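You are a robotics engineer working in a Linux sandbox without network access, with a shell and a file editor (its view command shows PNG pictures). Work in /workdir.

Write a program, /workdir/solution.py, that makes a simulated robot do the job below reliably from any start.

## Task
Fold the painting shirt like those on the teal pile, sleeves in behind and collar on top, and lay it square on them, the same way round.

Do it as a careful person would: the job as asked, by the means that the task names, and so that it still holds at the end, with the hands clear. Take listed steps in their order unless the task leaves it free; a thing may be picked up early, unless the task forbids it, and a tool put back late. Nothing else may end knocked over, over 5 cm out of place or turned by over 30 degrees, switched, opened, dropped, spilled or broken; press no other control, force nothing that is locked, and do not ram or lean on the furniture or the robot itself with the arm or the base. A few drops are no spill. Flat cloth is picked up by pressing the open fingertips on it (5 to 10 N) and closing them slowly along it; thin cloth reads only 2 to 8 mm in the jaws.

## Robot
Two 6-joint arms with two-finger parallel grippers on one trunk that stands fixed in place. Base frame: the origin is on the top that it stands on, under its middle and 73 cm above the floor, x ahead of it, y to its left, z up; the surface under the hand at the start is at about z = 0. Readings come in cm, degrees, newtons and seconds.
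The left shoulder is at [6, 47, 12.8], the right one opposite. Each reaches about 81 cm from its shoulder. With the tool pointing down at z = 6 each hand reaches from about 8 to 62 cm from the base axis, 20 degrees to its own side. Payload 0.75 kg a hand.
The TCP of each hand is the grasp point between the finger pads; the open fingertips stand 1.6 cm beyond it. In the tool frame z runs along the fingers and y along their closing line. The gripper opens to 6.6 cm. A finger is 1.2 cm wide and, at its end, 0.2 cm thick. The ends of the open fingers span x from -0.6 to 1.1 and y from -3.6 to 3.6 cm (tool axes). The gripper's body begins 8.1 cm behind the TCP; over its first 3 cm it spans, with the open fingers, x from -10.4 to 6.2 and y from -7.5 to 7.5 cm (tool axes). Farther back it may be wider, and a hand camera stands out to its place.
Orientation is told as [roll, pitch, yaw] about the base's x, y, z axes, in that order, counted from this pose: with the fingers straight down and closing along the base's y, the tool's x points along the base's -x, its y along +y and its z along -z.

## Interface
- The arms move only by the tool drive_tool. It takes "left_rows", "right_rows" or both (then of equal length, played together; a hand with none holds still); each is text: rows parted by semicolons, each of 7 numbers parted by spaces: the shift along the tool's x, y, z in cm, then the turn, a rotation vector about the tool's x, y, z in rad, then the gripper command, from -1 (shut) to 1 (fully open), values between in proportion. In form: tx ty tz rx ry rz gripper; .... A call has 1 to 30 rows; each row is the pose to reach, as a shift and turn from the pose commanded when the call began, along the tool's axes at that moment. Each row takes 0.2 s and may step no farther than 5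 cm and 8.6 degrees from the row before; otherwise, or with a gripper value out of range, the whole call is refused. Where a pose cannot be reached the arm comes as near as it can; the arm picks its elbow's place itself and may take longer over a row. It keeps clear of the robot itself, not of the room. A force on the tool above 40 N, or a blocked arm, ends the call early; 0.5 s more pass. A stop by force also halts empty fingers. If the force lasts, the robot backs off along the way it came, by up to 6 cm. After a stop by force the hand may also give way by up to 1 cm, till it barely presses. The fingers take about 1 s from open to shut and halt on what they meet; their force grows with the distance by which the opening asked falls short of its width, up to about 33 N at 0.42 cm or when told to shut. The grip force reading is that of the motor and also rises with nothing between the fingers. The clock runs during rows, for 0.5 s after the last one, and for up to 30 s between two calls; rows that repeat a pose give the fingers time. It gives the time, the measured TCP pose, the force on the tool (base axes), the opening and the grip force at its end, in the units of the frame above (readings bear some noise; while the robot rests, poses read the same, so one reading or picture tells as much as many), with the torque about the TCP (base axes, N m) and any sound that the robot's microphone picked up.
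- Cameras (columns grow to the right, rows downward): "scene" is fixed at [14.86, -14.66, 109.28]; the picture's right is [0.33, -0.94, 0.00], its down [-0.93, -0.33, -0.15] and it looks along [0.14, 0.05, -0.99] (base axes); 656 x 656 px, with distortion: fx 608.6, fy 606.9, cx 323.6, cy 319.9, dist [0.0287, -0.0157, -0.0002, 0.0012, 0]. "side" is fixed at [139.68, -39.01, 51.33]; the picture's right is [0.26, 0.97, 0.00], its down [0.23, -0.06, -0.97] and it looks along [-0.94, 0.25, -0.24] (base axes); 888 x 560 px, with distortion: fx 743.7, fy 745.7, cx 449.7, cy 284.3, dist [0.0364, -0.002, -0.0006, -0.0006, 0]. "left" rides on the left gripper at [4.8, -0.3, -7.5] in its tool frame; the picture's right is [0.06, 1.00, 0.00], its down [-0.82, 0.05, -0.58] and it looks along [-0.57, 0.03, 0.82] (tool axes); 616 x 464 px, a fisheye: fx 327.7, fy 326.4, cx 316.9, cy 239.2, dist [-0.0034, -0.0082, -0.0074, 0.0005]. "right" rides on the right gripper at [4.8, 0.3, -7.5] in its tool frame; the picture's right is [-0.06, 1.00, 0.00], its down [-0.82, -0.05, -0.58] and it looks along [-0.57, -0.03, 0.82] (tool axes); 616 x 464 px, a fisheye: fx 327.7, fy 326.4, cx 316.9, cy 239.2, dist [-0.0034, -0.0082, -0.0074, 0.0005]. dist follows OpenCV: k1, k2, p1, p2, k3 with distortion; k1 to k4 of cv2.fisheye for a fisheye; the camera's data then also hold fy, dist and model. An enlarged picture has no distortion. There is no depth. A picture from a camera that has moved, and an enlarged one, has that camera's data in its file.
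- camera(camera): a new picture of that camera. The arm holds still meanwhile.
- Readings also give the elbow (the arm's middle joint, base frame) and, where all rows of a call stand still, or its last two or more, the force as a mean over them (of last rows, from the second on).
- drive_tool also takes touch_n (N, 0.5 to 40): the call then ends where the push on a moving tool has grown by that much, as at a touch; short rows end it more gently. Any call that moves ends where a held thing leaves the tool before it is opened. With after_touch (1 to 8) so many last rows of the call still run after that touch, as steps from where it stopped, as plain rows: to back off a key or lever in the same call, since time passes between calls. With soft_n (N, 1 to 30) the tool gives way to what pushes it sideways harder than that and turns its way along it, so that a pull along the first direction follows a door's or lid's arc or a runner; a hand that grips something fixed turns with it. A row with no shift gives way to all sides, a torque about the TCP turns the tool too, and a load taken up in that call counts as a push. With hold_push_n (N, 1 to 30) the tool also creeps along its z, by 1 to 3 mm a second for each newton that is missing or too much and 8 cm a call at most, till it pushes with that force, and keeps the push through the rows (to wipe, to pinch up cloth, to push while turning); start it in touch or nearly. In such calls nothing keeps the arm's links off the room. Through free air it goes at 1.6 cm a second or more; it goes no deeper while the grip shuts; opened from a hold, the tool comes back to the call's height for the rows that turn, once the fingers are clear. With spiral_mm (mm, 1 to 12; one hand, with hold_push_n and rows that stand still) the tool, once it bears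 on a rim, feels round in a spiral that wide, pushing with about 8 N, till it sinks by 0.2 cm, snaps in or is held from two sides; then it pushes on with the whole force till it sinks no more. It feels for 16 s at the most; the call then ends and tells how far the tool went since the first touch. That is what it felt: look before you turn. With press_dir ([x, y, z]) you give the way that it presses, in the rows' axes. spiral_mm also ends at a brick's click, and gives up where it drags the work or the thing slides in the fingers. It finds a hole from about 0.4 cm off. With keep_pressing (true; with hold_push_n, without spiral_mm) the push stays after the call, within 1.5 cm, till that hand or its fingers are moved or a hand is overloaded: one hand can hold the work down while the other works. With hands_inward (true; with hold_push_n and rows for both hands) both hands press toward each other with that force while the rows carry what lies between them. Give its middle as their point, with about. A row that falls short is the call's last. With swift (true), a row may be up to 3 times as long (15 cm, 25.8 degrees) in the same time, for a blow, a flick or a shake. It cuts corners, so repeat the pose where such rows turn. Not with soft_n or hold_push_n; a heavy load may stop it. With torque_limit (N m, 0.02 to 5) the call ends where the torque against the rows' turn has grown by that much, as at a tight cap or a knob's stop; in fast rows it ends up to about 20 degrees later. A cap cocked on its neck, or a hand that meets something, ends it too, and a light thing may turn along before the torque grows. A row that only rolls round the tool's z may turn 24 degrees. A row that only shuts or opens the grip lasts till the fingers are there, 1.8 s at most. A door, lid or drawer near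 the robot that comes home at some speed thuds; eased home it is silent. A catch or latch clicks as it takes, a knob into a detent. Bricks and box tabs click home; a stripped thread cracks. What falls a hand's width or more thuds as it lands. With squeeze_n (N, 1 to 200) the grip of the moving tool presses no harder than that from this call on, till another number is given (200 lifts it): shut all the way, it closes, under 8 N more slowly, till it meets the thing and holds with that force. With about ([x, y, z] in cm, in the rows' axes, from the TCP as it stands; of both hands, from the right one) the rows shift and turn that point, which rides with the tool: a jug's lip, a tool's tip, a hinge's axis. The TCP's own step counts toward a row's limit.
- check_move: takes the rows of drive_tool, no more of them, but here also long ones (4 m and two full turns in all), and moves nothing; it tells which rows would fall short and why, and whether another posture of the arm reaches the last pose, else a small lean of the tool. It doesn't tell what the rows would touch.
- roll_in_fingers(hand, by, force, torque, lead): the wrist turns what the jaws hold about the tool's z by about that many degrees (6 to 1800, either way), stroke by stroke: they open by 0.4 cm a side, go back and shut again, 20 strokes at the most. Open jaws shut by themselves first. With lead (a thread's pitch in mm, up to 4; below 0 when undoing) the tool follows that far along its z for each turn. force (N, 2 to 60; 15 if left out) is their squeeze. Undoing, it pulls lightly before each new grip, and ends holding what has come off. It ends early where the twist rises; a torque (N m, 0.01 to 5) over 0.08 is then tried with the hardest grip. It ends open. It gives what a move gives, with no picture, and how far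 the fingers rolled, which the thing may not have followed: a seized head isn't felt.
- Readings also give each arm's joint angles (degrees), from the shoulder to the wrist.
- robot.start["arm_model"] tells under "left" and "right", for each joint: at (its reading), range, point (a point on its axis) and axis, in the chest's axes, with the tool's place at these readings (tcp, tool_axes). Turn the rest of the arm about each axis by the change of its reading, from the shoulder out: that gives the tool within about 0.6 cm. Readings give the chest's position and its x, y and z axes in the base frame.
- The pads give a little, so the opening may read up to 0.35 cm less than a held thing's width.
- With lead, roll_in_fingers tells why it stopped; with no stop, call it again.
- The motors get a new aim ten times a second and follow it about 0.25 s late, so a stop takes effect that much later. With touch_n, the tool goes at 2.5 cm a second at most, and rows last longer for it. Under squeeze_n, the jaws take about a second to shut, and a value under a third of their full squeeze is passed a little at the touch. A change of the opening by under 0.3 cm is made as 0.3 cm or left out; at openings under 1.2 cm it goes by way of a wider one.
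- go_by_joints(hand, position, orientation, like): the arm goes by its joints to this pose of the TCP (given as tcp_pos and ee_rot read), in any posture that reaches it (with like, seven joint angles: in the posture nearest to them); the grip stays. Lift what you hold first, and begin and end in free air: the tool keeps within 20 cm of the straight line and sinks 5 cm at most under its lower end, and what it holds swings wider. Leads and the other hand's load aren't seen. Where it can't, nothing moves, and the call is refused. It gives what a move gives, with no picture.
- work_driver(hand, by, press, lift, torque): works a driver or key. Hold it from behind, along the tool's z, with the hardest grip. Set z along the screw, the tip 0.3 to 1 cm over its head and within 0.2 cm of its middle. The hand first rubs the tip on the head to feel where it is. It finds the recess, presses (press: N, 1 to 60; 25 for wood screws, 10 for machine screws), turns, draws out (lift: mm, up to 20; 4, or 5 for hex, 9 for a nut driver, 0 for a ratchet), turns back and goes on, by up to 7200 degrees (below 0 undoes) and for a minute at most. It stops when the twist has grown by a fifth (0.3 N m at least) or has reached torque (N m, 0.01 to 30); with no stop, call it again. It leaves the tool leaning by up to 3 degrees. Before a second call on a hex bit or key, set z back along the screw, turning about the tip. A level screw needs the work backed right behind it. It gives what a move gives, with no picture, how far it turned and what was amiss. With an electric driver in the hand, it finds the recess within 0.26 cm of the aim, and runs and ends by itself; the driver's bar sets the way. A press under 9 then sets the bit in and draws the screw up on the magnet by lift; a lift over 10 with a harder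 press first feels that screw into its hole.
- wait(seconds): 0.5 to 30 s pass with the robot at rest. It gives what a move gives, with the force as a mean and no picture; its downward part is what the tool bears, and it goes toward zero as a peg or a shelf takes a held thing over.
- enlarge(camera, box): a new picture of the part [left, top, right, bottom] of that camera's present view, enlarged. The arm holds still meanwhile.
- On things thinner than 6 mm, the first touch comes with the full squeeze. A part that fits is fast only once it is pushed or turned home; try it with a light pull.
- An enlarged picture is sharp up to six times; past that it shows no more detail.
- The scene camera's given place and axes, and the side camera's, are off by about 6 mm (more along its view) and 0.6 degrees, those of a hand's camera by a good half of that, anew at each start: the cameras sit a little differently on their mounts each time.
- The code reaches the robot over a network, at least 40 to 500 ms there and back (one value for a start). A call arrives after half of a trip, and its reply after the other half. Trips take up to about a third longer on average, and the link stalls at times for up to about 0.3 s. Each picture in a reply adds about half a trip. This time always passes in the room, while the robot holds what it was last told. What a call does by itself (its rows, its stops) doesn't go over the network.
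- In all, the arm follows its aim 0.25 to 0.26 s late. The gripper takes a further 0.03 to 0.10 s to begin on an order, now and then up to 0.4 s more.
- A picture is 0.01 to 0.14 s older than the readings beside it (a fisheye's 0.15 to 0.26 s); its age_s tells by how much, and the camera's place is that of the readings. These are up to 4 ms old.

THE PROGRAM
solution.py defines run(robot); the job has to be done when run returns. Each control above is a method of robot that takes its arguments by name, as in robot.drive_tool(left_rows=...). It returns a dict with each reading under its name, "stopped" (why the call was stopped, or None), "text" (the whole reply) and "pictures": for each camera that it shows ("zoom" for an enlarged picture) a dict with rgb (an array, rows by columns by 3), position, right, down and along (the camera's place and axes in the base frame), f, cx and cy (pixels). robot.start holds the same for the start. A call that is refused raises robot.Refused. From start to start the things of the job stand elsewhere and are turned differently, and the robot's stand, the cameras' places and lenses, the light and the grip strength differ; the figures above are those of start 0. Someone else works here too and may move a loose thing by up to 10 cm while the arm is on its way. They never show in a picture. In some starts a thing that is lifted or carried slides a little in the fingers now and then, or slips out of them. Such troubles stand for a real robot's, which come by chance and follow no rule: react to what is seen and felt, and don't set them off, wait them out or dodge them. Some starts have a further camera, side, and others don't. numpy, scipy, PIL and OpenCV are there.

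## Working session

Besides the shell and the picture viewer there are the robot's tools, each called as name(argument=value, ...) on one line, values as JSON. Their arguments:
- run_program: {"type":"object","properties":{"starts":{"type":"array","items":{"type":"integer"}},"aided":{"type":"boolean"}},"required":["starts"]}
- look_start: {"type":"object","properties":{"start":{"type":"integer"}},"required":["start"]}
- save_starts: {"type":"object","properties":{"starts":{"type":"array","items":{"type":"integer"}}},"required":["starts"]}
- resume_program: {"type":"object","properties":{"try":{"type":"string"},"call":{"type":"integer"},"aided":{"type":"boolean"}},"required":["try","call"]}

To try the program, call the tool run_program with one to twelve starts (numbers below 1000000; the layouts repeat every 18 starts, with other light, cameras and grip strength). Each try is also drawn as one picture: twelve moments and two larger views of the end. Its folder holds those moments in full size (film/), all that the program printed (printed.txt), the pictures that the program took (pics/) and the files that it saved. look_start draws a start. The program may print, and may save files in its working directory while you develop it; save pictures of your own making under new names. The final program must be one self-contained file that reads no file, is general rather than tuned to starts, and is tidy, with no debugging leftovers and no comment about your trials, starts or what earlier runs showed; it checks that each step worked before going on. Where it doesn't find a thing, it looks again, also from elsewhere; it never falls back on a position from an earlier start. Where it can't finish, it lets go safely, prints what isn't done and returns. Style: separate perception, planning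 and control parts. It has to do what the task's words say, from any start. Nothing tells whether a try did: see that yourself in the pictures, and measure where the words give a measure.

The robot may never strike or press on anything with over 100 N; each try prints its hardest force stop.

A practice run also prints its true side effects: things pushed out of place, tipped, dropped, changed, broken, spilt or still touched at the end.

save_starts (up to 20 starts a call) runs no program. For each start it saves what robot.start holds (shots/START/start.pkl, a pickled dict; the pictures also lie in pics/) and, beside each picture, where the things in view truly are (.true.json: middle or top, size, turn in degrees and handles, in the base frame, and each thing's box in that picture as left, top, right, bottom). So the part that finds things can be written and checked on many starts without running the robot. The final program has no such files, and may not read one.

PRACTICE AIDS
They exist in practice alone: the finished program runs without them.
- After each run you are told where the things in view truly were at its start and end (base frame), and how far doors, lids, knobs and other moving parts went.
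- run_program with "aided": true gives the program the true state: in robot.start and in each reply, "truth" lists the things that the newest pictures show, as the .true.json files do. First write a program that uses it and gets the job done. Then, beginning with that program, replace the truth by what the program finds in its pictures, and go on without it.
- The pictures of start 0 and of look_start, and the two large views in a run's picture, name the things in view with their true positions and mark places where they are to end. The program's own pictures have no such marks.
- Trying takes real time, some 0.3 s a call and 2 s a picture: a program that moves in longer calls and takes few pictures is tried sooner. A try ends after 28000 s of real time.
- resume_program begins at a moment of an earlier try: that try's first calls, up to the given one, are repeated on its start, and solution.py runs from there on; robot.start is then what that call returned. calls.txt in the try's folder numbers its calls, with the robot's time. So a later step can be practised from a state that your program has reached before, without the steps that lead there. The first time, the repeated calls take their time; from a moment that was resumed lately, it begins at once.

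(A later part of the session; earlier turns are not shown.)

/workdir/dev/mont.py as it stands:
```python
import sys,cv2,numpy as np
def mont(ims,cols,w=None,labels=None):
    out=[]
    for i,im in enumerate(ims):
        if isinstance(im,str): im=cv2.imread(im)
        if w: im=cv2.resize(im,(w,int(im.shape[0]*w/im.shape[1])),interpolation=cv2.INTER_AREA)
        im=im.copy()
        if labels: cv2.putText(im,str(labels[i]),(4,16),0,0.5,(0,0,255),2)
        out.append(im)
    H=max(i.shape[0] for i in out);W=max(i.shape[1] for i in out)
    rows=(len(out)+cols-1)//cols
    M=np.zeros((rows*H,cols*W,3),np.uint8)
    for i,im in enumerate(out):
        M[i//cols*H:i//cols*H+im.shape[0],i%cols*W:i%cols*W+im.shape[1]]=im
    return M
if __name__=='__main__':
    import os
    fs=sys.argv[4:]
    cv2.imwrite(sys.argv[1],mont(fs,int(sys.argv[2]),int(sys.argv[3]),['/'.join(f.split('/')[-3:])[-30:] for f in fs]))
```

View /workdir/dev/m1.png

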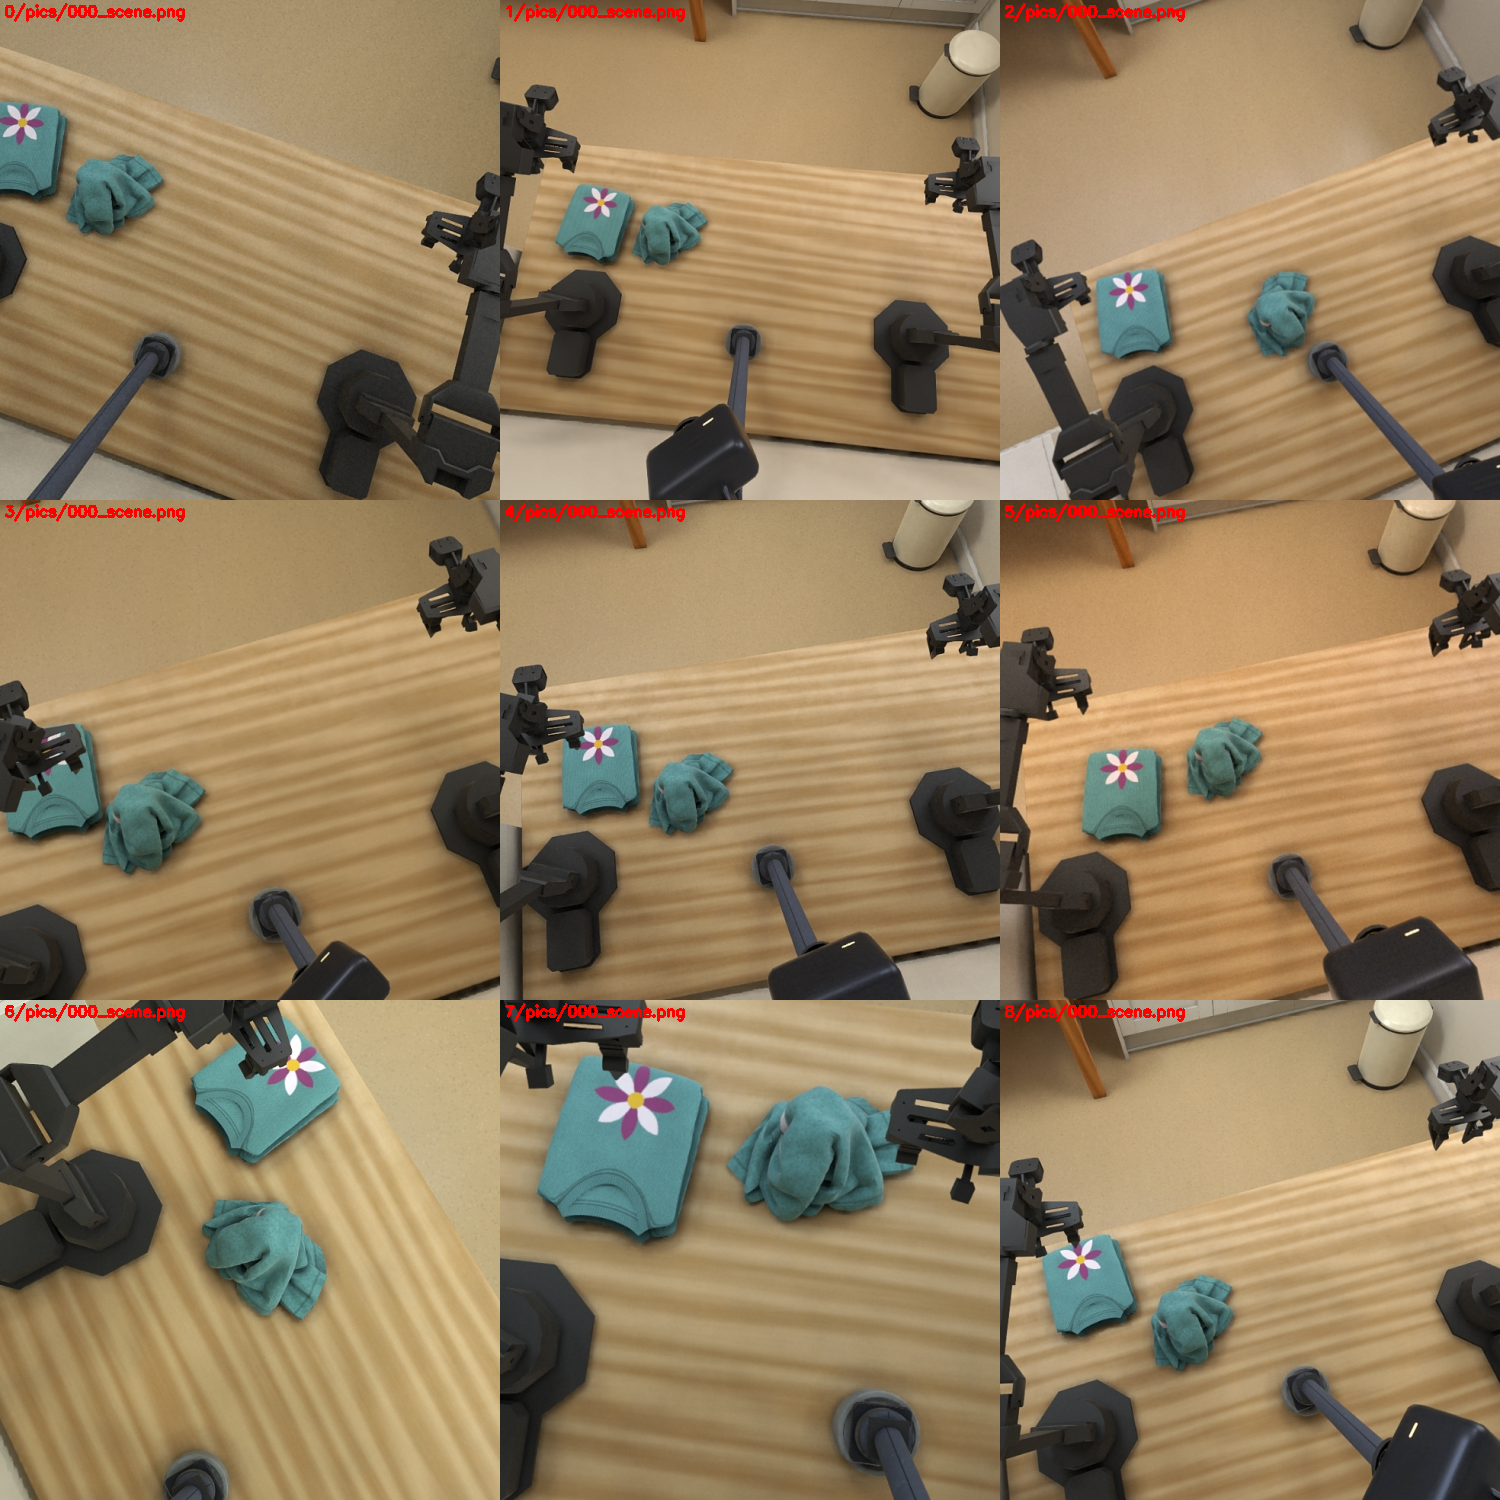

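View /workdir/dev/m2.png

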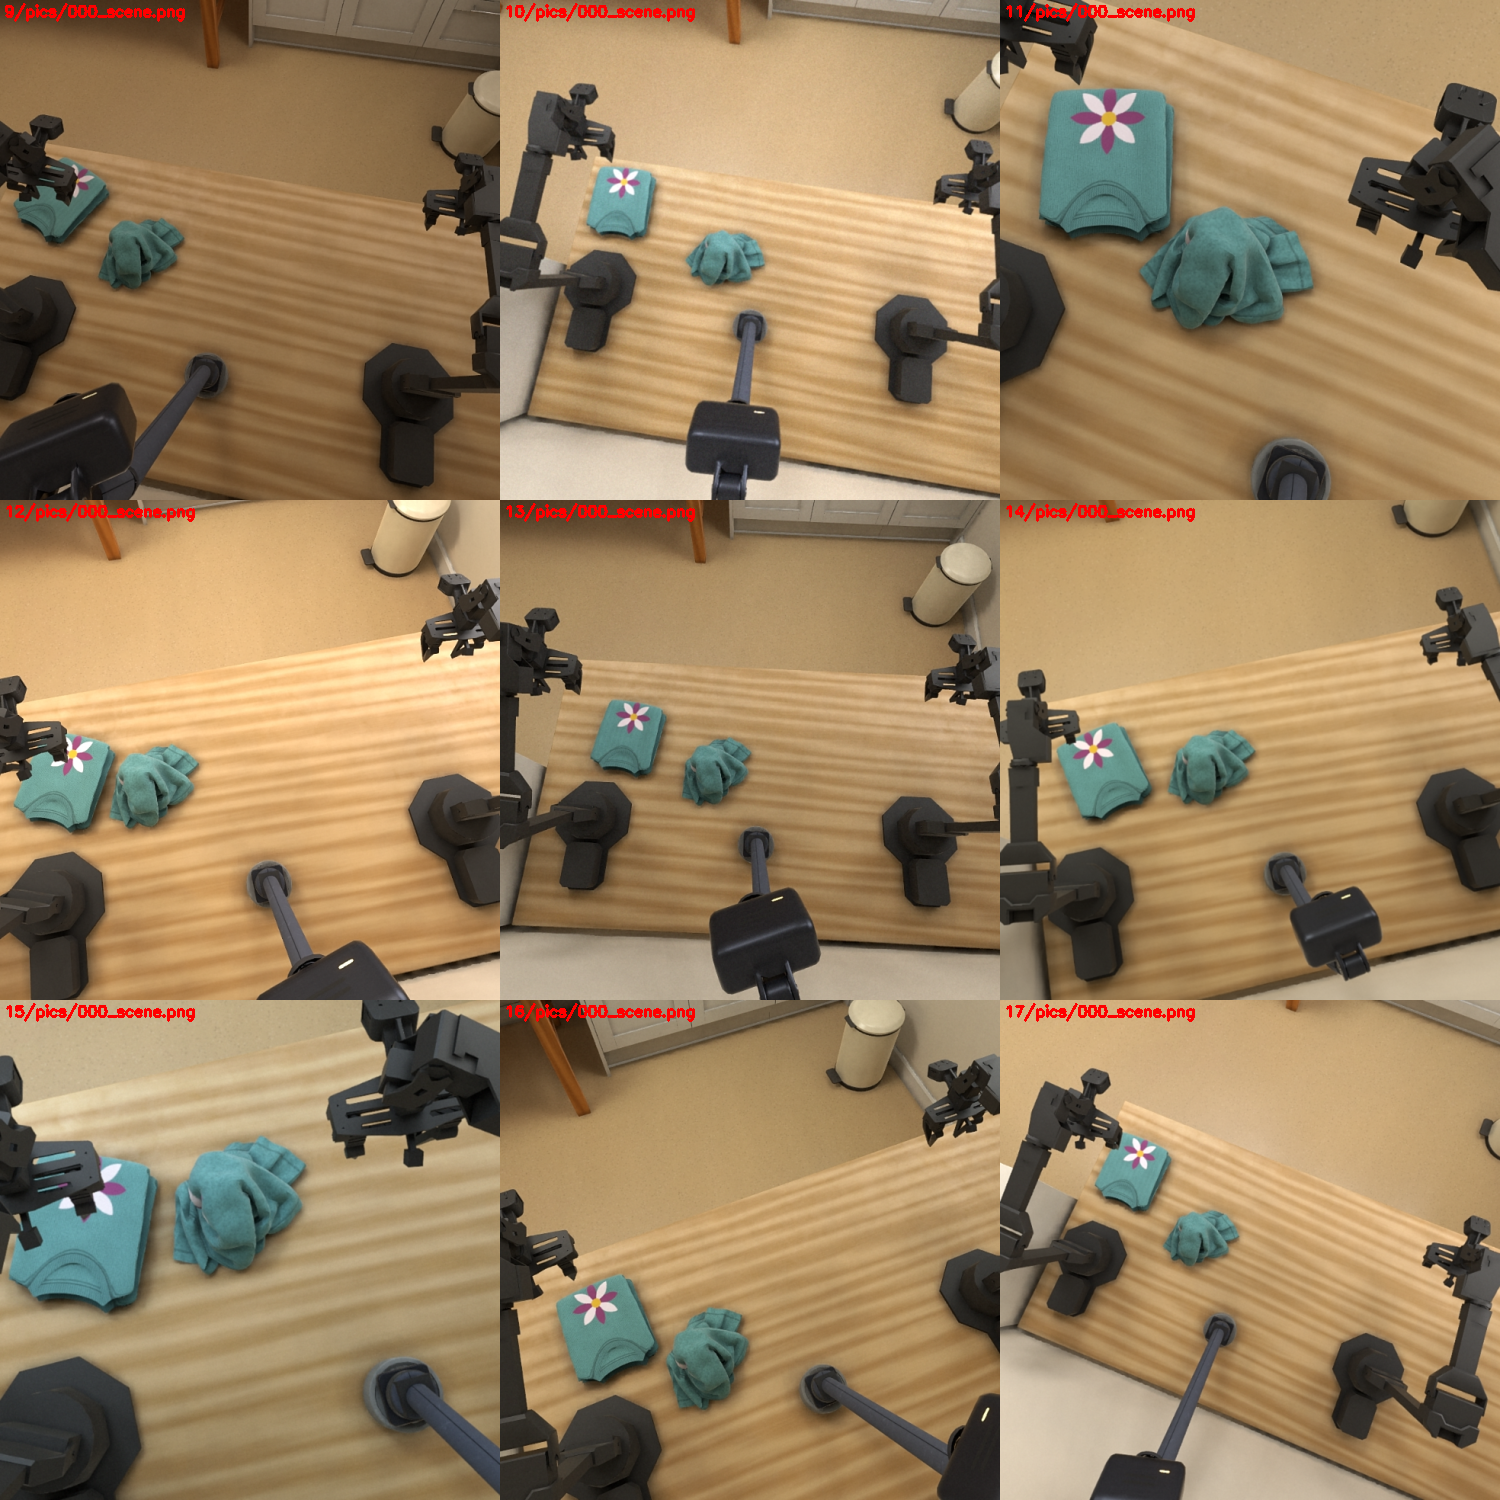

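```bash
cd /workdir && cat > dev/geo.py <<'E'
import numpy as np, cv2, pickle, json
def project(c,P):
    P=np.asarray(P,float)-np.asarray(c['position'])
    x=P@np.asarray(c['right']);y=P@np.asarray(c['down']);z=P@np.asarray(c['along'])
    d=c.get('dist'); fy=c.get('fy',c['f'])
    if c.get('model')=='fisheye':
        r=np.hypot(x,y)+1e-9; t=np.arctan2(r,z); t2=t*t
        td=t*(1+t2*(d[0]+t2*(d[1]+t2*(d[2]+t2*d[3]))))
        u,v=x/r*td,y/r*td; ok=t<1.15
    else:
        ok=z>1; z=np.where(ok,z,1); u,v=x/z,y/z
        if d is not None:
            r2=u*u+v*v; ok=ok&(r2<2); k=1+r2*(d[0]+r2*(d[1]+r2*d[4]))
            u,v=u*k+2*d[2]*u*v+d[3]*(r2+2*u*u), v*k+d[2]*(r2+2*v*v)+2*d[3]*u*v
    return np.where(ok,c['f']*u+c['cx'],-1e4),np.where(ok,fy*v+c['cy'],-1e4)
def ortho(c,x0=-20,x1=80,y0=-80,y1=80,s=4,z=0):
    xs=x1-(np.arange(int((x1-x0)*s))+.5)/s; ys=y1-(np.arange(int((y1-y0)*s))+.5)/s
    X,Y=np.meshgrid(xs,ys,indexing='ij')
    u,v=project(c,np.stack([X,Y,np.full_like(X,z)],-1))
    return cv2.remap(np.ascontiguousarray(c['rgb'][...,::-1]),u.astype('f4'),v.astype('f4'),cv2.INTER_LINEAR)
def grid(im,x0=-20,x1=80,y0=-80,y1=80,s=4,step=10):
    im=im.copy()
    for x in range(int(np.ceil(x0/step))*step,int(x1)+1,step):
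        for y in range(int(np.ceil(y0/step))*step,int(y1)+1,step):
            cv2.circle(im,(int((y1-y)*s),int((x1-x)*s)),1 if (x and y) else 2,(255,0,0),-1)
    return im
def load(png):
    c=json.load(open(png[:-4]+'.json')); c['rgb']=cv2.imread(png)[...,::-1].copy(); return c
E
python3 - <<'E'
import sys; sys.path.insert(0,'dev')
from geo import *; from mont import mont
ims=[]
for i in range(18):
    s=pickle.load(open(f'shots/{i}/start.pkl','rb'))
    c=s['pictures']['scene']
    print(i,list(s['pictures']),c['position'],c['along'],c['f'],c['rgb'].shape,s['left_tcp_pos'],s['right_tcp_pos'],s['chest position'], s['pictures']['left']['f'], s['pictures']['left']['rgb'].shape,s['pictures']['side']['position'])
    ims.append(grid(ortho(c,s=3),s=3))
cv2.imwrite('dev/m1.png',mont(ims,3,None,list(range(18))))
E
```

```text
0 ['scene', 'right', 'left', 'side'] [ 14.86 -14.66 109.28] [ 0.144   0.0505 -0.9883] 608.6 (656, 656, 3) [25.63, 37.66, 34.15] [39.58, -47.03, 20.46] [-0.02, 0.01, 12.8] 327.7 (464, 616, 3) [139.68 -39.01  51.33]
1 ['scene', 'right', 'left', 'side'] [ -0.96  -0.22 110.61] [ 0.2706  0.0278 -0.9623] 492.1 (656, 656, 3) [33.5, 44.43, 34.65] [39.6, -46.97, 20.44] [-0.01, 0.0, 12.81] 327.7 (464, 616, 3) [ 94.66 -54.65  50.34]
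2 ['scene', 'right', 'left', 'side'] [ 11.9   16.52 116.32] [ 0.2133 -0.0861 -0.9732] 556.6 (656, 656, 3) [33.28, 49.02, 28.27] [39.58, -46.95, 20.45] [-0.0, 0.01, 12.8] 327.7 (464, 616, 3) [99.38 51.92 34.61]
3 ['scene', 'right', 'left', 'side'] [ -7.65   8.43 136.4 ] [ 0.2951 -0.1003 -0.9502] 894.2 (656, 656, 3) [30.29, 28.88, 31.2] [39.59, -47.02, 20.44] [-0.0, 0.01, 12.79] 327.7 (464, 616, 3) [101.6  -39.2   36.36]
4 ['scene', 'right', 'left', 'side'] [ -2.18   5.75 107.18] [ 0.3141 -0.0537 -0.9479] 565.7 (656, 656, 3) [28.69, 38.42, 27.2] [39.57, -46.97, 20.42] [-0.0, 0.02, 12.79] 327.7 (464, 616, 3) [ 99.8  -49.55  34.75]
5 ['scene', 'right', 'left', 'side'] [ -3.74  10.3  106.59] [ 0.3474 -0.0821 -0.9341] 568.3 (656, 656, 3) [40.1, 37.64, 27.62] [39.61, -47.06, 20.41] [-0.01, -0.0, 12.79] 327.7 (464, 616, 3) [129.29 -65.87  46.77]
6 ['scene', 'right', 'left', 'side'] [ 16.48  12.44 114.14] [ 0.0828  0.1494 -0.9853] 894.2 (656, 656, 3) [34.98, 48.25, 30.52] [39.6, -47.05, 20.45] [0.01, -0.01, 12.78] 327.7 (464, 616, 3) [98.92 48.26 53.8 ]
7 ['scene', 'right', 'left', 'side'] [ 8.49 17.46 88.36] [ 0.1563  0.0166 -0.9876] 894.2 (656, 656, 3) [31.96, 35.34, 31.1] [28.99, -1.22, 23.59] [0.01, 0.01, 12.8] 327.7 (464, 616, 3) [82.32 25.99 46.84]
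8 ['scene', 'right', 'left', 'side'] [ -5.85  14.39 105.68] [ 0.3729 -0.118  -0.9203] 599.8 (656, 656, 3) [37.4, 39.04, 26.84] [39.62, -46.97, 20.5] [0.0, 0.0, 12.8] 327.7 (464, 616, 3) [110.31   8.15  37.02]
9 ['scene', 'right', 'left', 'side'] [ -8.29 -11.41 103.61] [ 0.3933  0.0739 -0.9164] 545.6 (656, 656, 3) [27.04, 36.75, 28.28] [39.58, -46.96, 20.49] [-0.01, -0.03, 12.8] 327.7 (464, 616, 3) [76.34 63.22 45.19]
10 ['scene', 'right', 'left', 'side'] [ -0.38   0.68 113.34] [ 0.2207  0.0306 -0.9749] 483.1 (656, 656, 3) [35.77, 43.83, 28.51] [39.6, -47.01, 20.44] [0.01, -0.02, 12.79] 327.7 (464, 616, 3) [85.77 55.66 53.91]
11 ['scene', 'right', 'left', 'side'] [ 6.02  8.12 89.16] [ 0.2386  0.0865 -0.9673] 840.5 (656, 656, 3) [32.73, 40.97, 28.11] [28.97, -1.74, 23.55] [0.01, -0.01, 12.79] 327.7 (464, 616, 3) [80.03 45.83 44.57]
12 ['scene', 'right', 'left', 'side'] [ -3.02   6.51 105.41] [ 0.3352 -0.0663 -0.9398] 577.1 (656, 656, 3) [29.59, 37.89, 27.09] [39.58, -46.98, 20.43] [0.01, -0.01, 12.82] 327.7 (464, 616, 3) [83.6  55.16 49.07]
13 ['scene', 'right', 'left', 'side'] [ -4.51   3.42 109.61] [ 0.3063  0.0141 -0.9518] 484.4 (656, 656, 3) [29.68, 44.83, 36.24] [39.6, -47.05, 20.47] [0.01, -0.01, 12.8] 327.7 (464, 616, 3) [149.23  -4.61  43.74]
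14 ['scene', 'right', 'left', 'side'] [ -7.17  11.01 144.82] [ 0.2706 -0.0603 -0.9608] 760.1 (656, 656, 3) [35.8, 43.7, 27.66] [39.56, -46.97, 20.5] [0.01, 0.0, 12.8] 327.7 (464, 616, 3) [101.2   36.27  52.54]
15 ['scene', 'right', 'left', 'side'] [ 6.53 20.49 88.11] [ 0.2279 -0.0575 -0.972 ] 787.6 (656, 656, 3) [28.5, 36.44, 27.33] [28.95, -1.64, 23.54] [-0.02, -0.0, 12.8] 327.7 (464, 616, 3) [84.83 33.16 31.52]
16 ['scene', 'right', 'left', 'side'] [ -4.22  19.62 105.92] [ 0.3773 -0.1498 -0.9139] 592.7 (656, 656, 3) [32.22, 41.44, 33.02] [39.62, -47.0, 20.49] [0.01, -0.0, 12.81] 327.7 (464, 616, 3) [ 75.79 -68.29  56.47]
17 ['scene', 'right', 'left', 'side'] [ 14.99  -0.91 113.63] [ 0.1017  0.0412 -0.994 ] 464.2 (656, 656, 3) [35.67, 44.76, 28.4] [39.59, -46.95, 20.45] [0.01, 0.01, 12.79] 327.7 (464, 616, 3) [113.4   -3.17  42.05]
```

View /workdir/dev/m1.png

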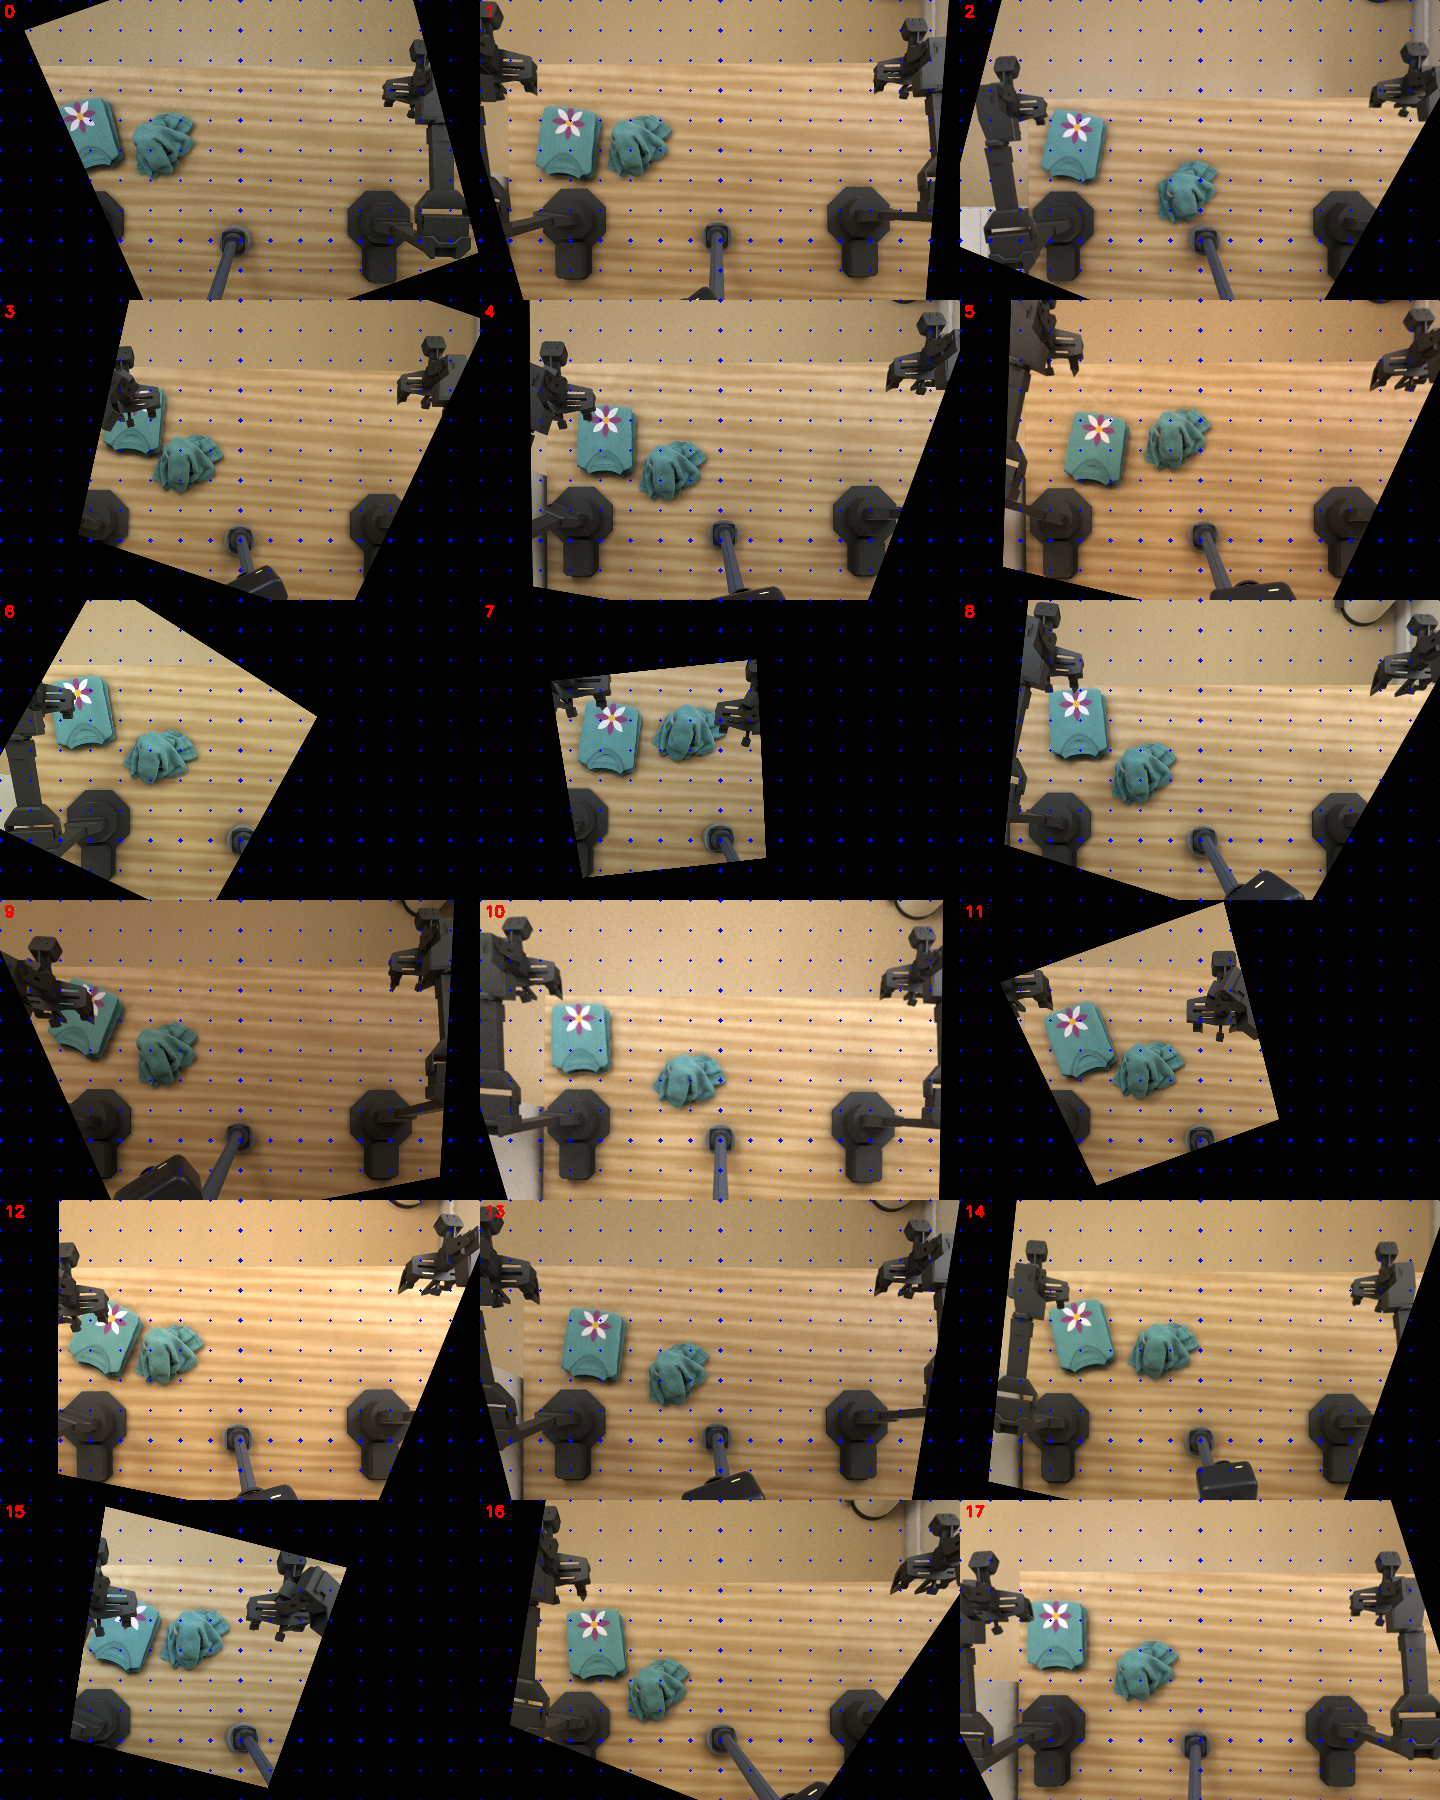

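```bash
cd /workdir && cat > dev/base0.py <<'E'
import time, numpy as np, cv2
from scipy.spatial.transform import Rotation as Rot
R0=np.diag([-1.,1,-1])
def ori(rpy): return Rot.from_euler('xyz',rpy,degrees=True).as_matrix()@R0
SH={'left':np.array([6,47,12.8]),'right':np.array([6,-47,12.8])}
def down(hand,p,yaw,tilt=0):
    d=np.array(p[:2])-SH[hand][:2]; d/=np.linalg.norm(d)
    return Rot.from_rotvec(np.radians(tilt)*np.array([d[1],-d[0],0])).as_matrix()@ori([0,0,yaw])
class Bot:
    def __init__(s,robot):
        s.r=robot; s.last=robot.start; s.g={h:(1 if s.last[h+'_opening']>3 else -1) for h in SH}; s.t0=time.time()
    def pose(s,h): return np.array(s.last[h+'_tcp_pos']),ori(s.last[h+'_ee_rot'])
    def log(s,tag):
        l=s.last
        print(tag,'t',l['time'],'real %.1f'%(time.time()-s.t0),'stop',l['stopped'],*[(h[0],l[h+'_tcp_pos'],l[h+'_ee_rot'],l[h+'_contact_force'],l[h+'_opening'],l[h+'_finger_force']) for h in SH],list(l.get('pictures',{})))
        for t in l.get('truth',[]) if isinstance(l.get('truth',[]),list) else [l['truth']]:
            if 'painting' in str(t): print('   ',t)
    def move(s,step=4,n=None,**kw):
        tg={h:kw.pop(h) for h in SH if h in kw}
        d={}
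        N=n or 1
        for h,(p,R) in tg.items():
            p0,Rc=s.pose(h)
            if R is None: R=Rc
            d[h]=(Rc.T@(np.array(p)-p0),Rot.from_matrix(Rc.T@R).as_rotvec())
            N=max(N,int(np.ceil(np.linalg.norm(d[h][0])/step)),int(np.ceil(np.degrees(np.linalg.norm(d[h][1]))/8)))
        rows={h+'_rows':';'.join(' '.join('%.4f'%v for v in [*(a*k/N),*(b*k/N),s.g[h]]) for k in range(1,N+1)) for h,(a,b) in d.items()}
        s.last=s.r.drive_tool(**rows,**kw); s.log('move')
    def grip(s,h,g,n=1,**kw):
        g0=s.g[h]; s.g[h]=g
        s.last=s.r.drive_tool(**{h+'_rows':';'.join('0 0 0 0 0 0 %.3f'%(g0+(g-g0)*k/n) for k in range(1,n+1))},**kw); s.log('grip')
    def cam(s,c):
        s.last=s.r.camera(camera=c); s.log('cam'); return s.last['pictures'][c]
    def zoom(s,c,box):
        s.last=s.r.enlarge(camera=c,box=[int(b) for b in box]); s.log('zoom'); return s.last['pictures']['zoom']
E
cat dev/base0.py > solution.py; cat >> solution.py <<'E'
def run(robot):
    b=Bot(robot); b.log('start')
    z=b.zoom('scene',[80,190,220,330]); print({k:(v if k!='rgb' else v.shape) for k,v in z.items()})
    b.zoom('left',[280,30,470,240])
    p=[38.2,16.5,10]
    b.move(left=(p,down('left',p,-45))); print(b.last['text'])
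    b.cam('left')
    p=[38.2,16.5,3.5]
    b.move(left=(p,down('left',p,-45)))
    b.move(left=([38.2,16.5,0],None),step=1,touch_n=4); print(b.last['text'])
    b.grip('left',-1,8,hold_push_n=7); print(b.last['text'])
    b.cam('left')
    p=[36,10,25]
    b.move(left=(p,down('left',p,-50,20)))
    b.cam('side')
    p=[32,0,60]
    b.move(left=(p,down('left',p,-60,90)))
    b.cam('side');b.cam('scene');b.cam('left')
E
```

```text
(no output)
```

run_program(starts=[0], aided=true)

```text
start 0: the program crashed; ended at 0 s after 1 calls; force stops 0; side effects: none; picture: runs/002_start0/film.png
truly, at the start (base frame, cm): teal painting shirt middle [31.2, 23.9, 3.2], its own corners (two of the hem, then the upper outer ends) [[23.6, 21.7, 0.1], [30.5, 24.1, 0.1], [38.2, 15.3, 0.1], [24.2, 30.2, 0.1]], the middle of its top edge [39.9, 23.5, 0.5], 20% lying open; folded teal shirt middle [34.0, 47.7, 3.1], turned 104.0 degrees; folded teal shirt middle [33.0, 46.5, 1.0], turned 101.0 degrees
truly, at the end (base frame, cm): teal painting shirt middle [31.2, 23.9, 3.2], its own corners (two of the hem, then the upper outer ends) [[23.6, 21.7, 0.1], [30.5, 24.1, 0.1], [38.2, 15.3, 0.1], [24.2, 30.2, 0.1]], the middle of its top edge [39.9, 23.5, 0.5], 20% lying open; folded teal shirt middle [34.0, 47.7, 3.1], turned 104.0 degrees; folded teal shirt middle [33.0, 46.5, 1.0], turned 101.0 degrees
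start t 0.0 real 0.0 stop None ('l', [25.63, 37.66, 34.15], [0.2, 0.3, 0.0], [0.7, -0.4, 0.1], 6.6, 0.0) ('r', [39.58, -47.03, 20.46], [-0.2, 0.6, 0.2], [0.6, 0.4, 0.1], 6.6, 0.0) ['scene', 'right', 'left', 'side']
    {'name': 'teal painting shirt', 'centre': [31.2, 23.9, 3.2], 'corners': [[41.8, 21.7, 0.2], [22.1, 32.0, 0.4], [20.2, 26.7, 0.4], [38.4, 13.4, 0.8]], 'top_z': 11.1, 'own_corners': [[23.6, 21.7, 0.1], [30.5, 24.1, 0.1], [38.2, 15.3, 0.1], [24.2, 30.2, 0.1]], 'lies_open': 0.2, 'neck': [39.9, 23.5, 0.5]}
Traceback (most recent call last):
  File "solution.py", line 38, in run
    z=b.zoom('scene',[80,190,220,330]); print({k:(v if k!='rgb' else v.shape) for k,v in z.items()})
  File "solution.py", line 35, in zoom
    s.last=s.r.enlarge(camera=c,box=[int(b) for b in box]); s.log('zoom'); return s.last['pictures']['zoom']
                                                            ~~~~~^^^^^^^^
  File "solution.py", line 15, in log
    print(tag,'t',l['time'],'real %.1f'%(time.time()-s.t0),'stop',l['stopped'],*[(h[0],l[h+'_tcp_pos'],l[h+'_ee_rot'],l[h+'_contact_force'],l[h+'_opening'],l[h+'_finger_force']) for h in SH],list(l.get('pictures',{})))
                  ~^^^^^^^^
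KeyError: 'time'
```

```bash
cd /workdir && python3 - <<'E'
for f in ['dev/base0.py','solution.py']:
    s=open(f).read()
    s=s.replace("s.last=s.r.camera(camera=c); s.log('cam'); return s.last['pictures'][c]","r=s.r.camera(camera=c); print('cam',c,'real %.1f'%(time.time()-s.t0),[k for k in r],r['text'][:100]); return r['pictures'][c]")
    s=s.replace("s.last=s.r.enlarge(camera=c,box=[int(b) for b in box]); s.log('zoom'); return s.last['pictures']['zoom']","r=s.r.enlarge(camera=c,box=[int(b) for b in box]); print('zoom',c,'real %.1f'%(time.time()-s.t0)); return r['pictures']['zoom']")
    open(f,'w').write(s)
E
```

```text
(no output)
```

run_program(starts=[0], aided=true)

```text
start 0: the program ran to its end; ended at 20 s after 14 calls; force stops 0; side effects: smock is still touched; picture: runs/003_start0/film.png
truly, at the start (base frame, cm): teal painting shirt middle [31.2, 23.9, 3.2], its own corners (two of the hem, then the upper outer ends) [[23.6, 21.7, 0.1], [30.5, 24.1, 0.1], [38.2, 15.3, 0.1], [24.2, 30.2, 0.1]], the middle of its top edge [39.9, 23.5, 0.5], 20% lying open; folded teal shirt middle [34.0, 47.7, 3.1], turned 104.0 degrees; folded teal shirt middle [33.0, 46.5, 1.0], turned 101.0 degrees
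truly, at the end (base frame, cm): teal painting shirt middle [31.3, 0.2, 35.5], its own corners (two of the hem, then the upper outer ends) [[38.0, -4.3, 14.7], [24.7, 2.6, 30.6], [31.1, -0.1, 61.9], [30.0, 1.3, 14.8]], the middle of its top edge [23.7, -6.4, 38.4], 10% lying open
{'name': 'teal painting shirt', 'centre': [31.2, 23.7, 3.1], 'corners': [[41.9, 21.6, 0.2], [22.1, 32.0, 0.3], [20.2, 26.7, 0.4], [32.8, 13.7, 0.2]], 'top_z': 11.0, 'own_corners': [[23.6, 21.7, 0.1], [30.5, 24.1, 0.1], [39.2, 16.1, 0.9], [24.2, 30.2, 0.1]], 'lies_open': 0.19, 'neck': [39.9, 23.5, 0.5]}
time: 12.1
left_tcp_pos: [38.66, 16.33, 1.82]
left_ee_rot: [0.4, -1.0, -45.6]
left_contact_force: [-0.4, 2.2, 9.4]
left_mean force: [-1.47, 1.32, 10.89]
left_torque: [0.01, -0.16, -0.11]
left_opening: 0.36
left_finger_force: 32.8
left_joint angles: [43.4, 26.3, 0.0, 94.3, -0.5, 58.4, -2.0]
left_elbow: [19.5, 34.2, 37.09]
right_tcp_pos: [39.58, -47.02, 20.41]
right_ee_rot: [-0.3, 0.6, 0.3]
right_contact_force: [0.4, 0.1, 0.2]
right_mean force: [0.59, -0.23, 0.61]
right_torque: [0.07, 0.08, 0.04]
right_opening: 6.6
right_finger_force: 0.0
right_joint angles: [0.1, -3.9, 0.0, 99.2, -0.3, 85.3, -0.2]
right_elbow: [9.92, -47.0, 43.11]
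left joints allow a turn about the tool's z of: [170.0, -170.0]
chest position: [-0.02, 0.01, 12.8]
chest axes: [[1.0, 0.0, 0.0001], [0.0, 1.0, 0.0001], [-0.0001, -0.0001, 1.0]]
cam left real 28.4 ['stopped', 'text', 'taken', 'truth', 'pictures'] taken
move t 14.8 real 36.4 stop None ('l', [36.18, 9.71, 22.73], [-0.7, -17.1, -49.3], [1.6, 0.3, -4.1], 0.36, 33.2) ('r', [39.58, -47.01, 20.41], [-0.3, 0.6, 0.3], [0.7, 0.0, 0.4], 6.6, 0.1) []
    {'name': 'teal painting shirt', 'centre': [30.8, 19.3, 6.8], 'corners': [[40.2, 21.0, 0.2], [31.3, 32.1, 0.5], [20.4, 27.1, 0.5], [36.7, 7.8, 22.2]], 'top_z': 23.9, 'own_corners': [[23.5, 21.7, 0.2], [32.0, 20.4, 0.2], [36.8, 9.1, 21.8], [24.6, 30.3, 0.1]], 'lies_open': 0.22, 'neck': [38.4, 15.8, 1.6]}
cam side real 38.4 ['stopped', 'text', 'taken', 'truth', 'pictures'] taken
move t 18.1 real 47.8 stop None ('l', [30.74, 1.35, 61.67], [-159.0, -88.7, 97.9], [-3.0, 6.6, -8.7], 0.36, 32.8) ('r', [39.58, -47.01, 20.41], [-0.3, 0.5, 0.3], [-0.2, -0.2, -0.4], 6.6, 0.0) []
    {'name': 'teal painting shirt', 'centre': [31.3, 1.1, 35.5], 'corners': [[39.6, -3.4, 17.7], [37.1, 5.3, 24.4], [24.6, 4.3, 30.6], [20.4, -4.6, 44.0]], 'top_z': 62.9, 'own_corners': [[38.4, -2.4, 14.6], [24.6, 3.1, 30.6], [31.1, 0.0, 61.8], [29.4, 2.4, 14.9]], 'lies_open': 0.1, 'neck': [20.9, -2.7, 38.7]}
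cam side real 50.3 ['stopped', 'text', 'taken', 'truth', 'pictures'] taken
cam scene real 52.7 ['stopped', 'text', 'taken', 'truth', 'pictures'] taken
cam left real 55.1 ['stopped', 'text', 'taken', 'truth', 'pictures'] taken
```

```bash
cd /workdir; ls runs/* runs/*/pics; cat runs/003*/calls.txt | cut -c1-200
```

```text
runs/002_start0:
calls.txt
film
film.png
pics
printed.txt
solution.py

runs/002_start0/pics:
000_left.json
000_left.png
000_right.json
000_right.png
000_scene.json
000_scene.png
000_side.json
000_side.png
001_zoom.json
001_zoom.png

runs/003_start0:
calls.txt
film
film.png
pics
printed.txt
solution.py

runs/003_start0/pics:
000_left.json
000_left.png
000_right.json
000_right.png
000_scene.json
000_scene.png
000_side.json
000_side.png
001_zoom.json
001_zoom.png
002_zoom.json
002_zoom.png
004_left.json
004_left.png
010_left.json
010_left.png
012_side.json
012_side.png
015_side.json
015_side.png
016_scene.json
016_scene.png
017_left.json
017_left.png
1 0.2 s enlarge
2 0.6 s enlarge
3 3.5 s drive_tool
4 3.8 s camera
5 5.1 s drive_tool
6 7.3 s drive_tool
7 12.1 s drive_tool
8 12.5 s camera
9 14.8 s drive_tool
10 15.1 s camera
11 18.1 s drive_tool
12 18.4 s camera
13 19.0 s camera
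14 19.4 s camera
```

```bash
cd /workdir; head -12 runs/003*/printed.txt | cut -c1-400; r=runs/003_start0/pics; python3 dev/mont.py dev/m1.png 3 600 $r/001_zoom.png $r/002_zoom.png $r/004_left.png $r/010_left.png $r/012_side.png $r/015_side.png $r/016_scene.png $r/017_left.png
```

```text
start t 0.0 real 0.0 stop None ('l', [25.63, 37.66, 34.15], [0.2, 0.3, 0.0], [0.7, -0.4, 0.1], 6.6, 0.0) ('r', [39.58, -47.03, 20.46], [-0.2, 0.6, 0.2], [0.6, 0.4, 0.1], 6.6, 0.0) ['scene', 'right', 'left', 'side']
    {'name': 'teal painting shirt', 'centre': [31.2, 23.9, 3.2], 'corners': [[41.8, 21.7, 0.2], [22.1, 32.0, 0.4], [20.2, 26.7, 0.4], [38.4, 13.4, 0.8]], 'top_z': 11.1, 'own_corners': [[23.6, 21.7, 0.1], [30.5, 24.1, 0.1], [38.2, 15.3, 0.1], [24.2, 30.2, 0.1]], 'lies_open': 0.2, 'neck': [39.9, 23.5, 0.5]}
zoom scene real 0.9
{'position': array([ 14.86, -14.66, 109.28]), 'right': array([ 0.3308, -0.9437,  0.    ]), 'down': array([-0.9327, -0.3269, -0.1526]), 'along': array([ 0.144 ,  0.0505, -0.9883]), 'f': 2849.3, 'cx': 1138.7, 'cy': 608.6, 'age_s': 0.019, 'rgb': (656, 656, 3)}
zoom left real 1.7
move t 3.5 real 2.9 stop None ('l', [38.12, 16.85, 9.96], [0.1, 0.4, -44.7], [-5.3, 6.1, -0.5], 6.6, 0.1) ('r', [39.58, -47.04, 20.44], [-0.2, 0.6, 0.3], [0.8, 0.4, 1.1], 6.6, 0.0) []
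    {'name': 'teal painting shirt', 'centre': [31.2, 23.9, 3.2], 'corners': [[41.8, 21.7, 0.2], [22.1, 32.0, 0.4], [20.2, 26.7, 0.4], [38.4, 13.4, 0.8]], 'top_z': 11.1, 'own_corners': [[23.6, 21.7, 0.1], [30.5, 24.1, 0.1], [38.2, 15.3, 0.1], [24.2, 30.2, 0.1]], 'lies_open': 0.2, 'neck': [39.9, 23.5, 0.5]}
time: 3.5
left_tcp_pos: [38.12, 16.85, 9.96]
left_ee_rot: [0.1, 0.4, -44.7]
left_contact_force: [-5.3, 6.1, -0.5]
left_torque: [0.19, 0.2, 0.0]
```

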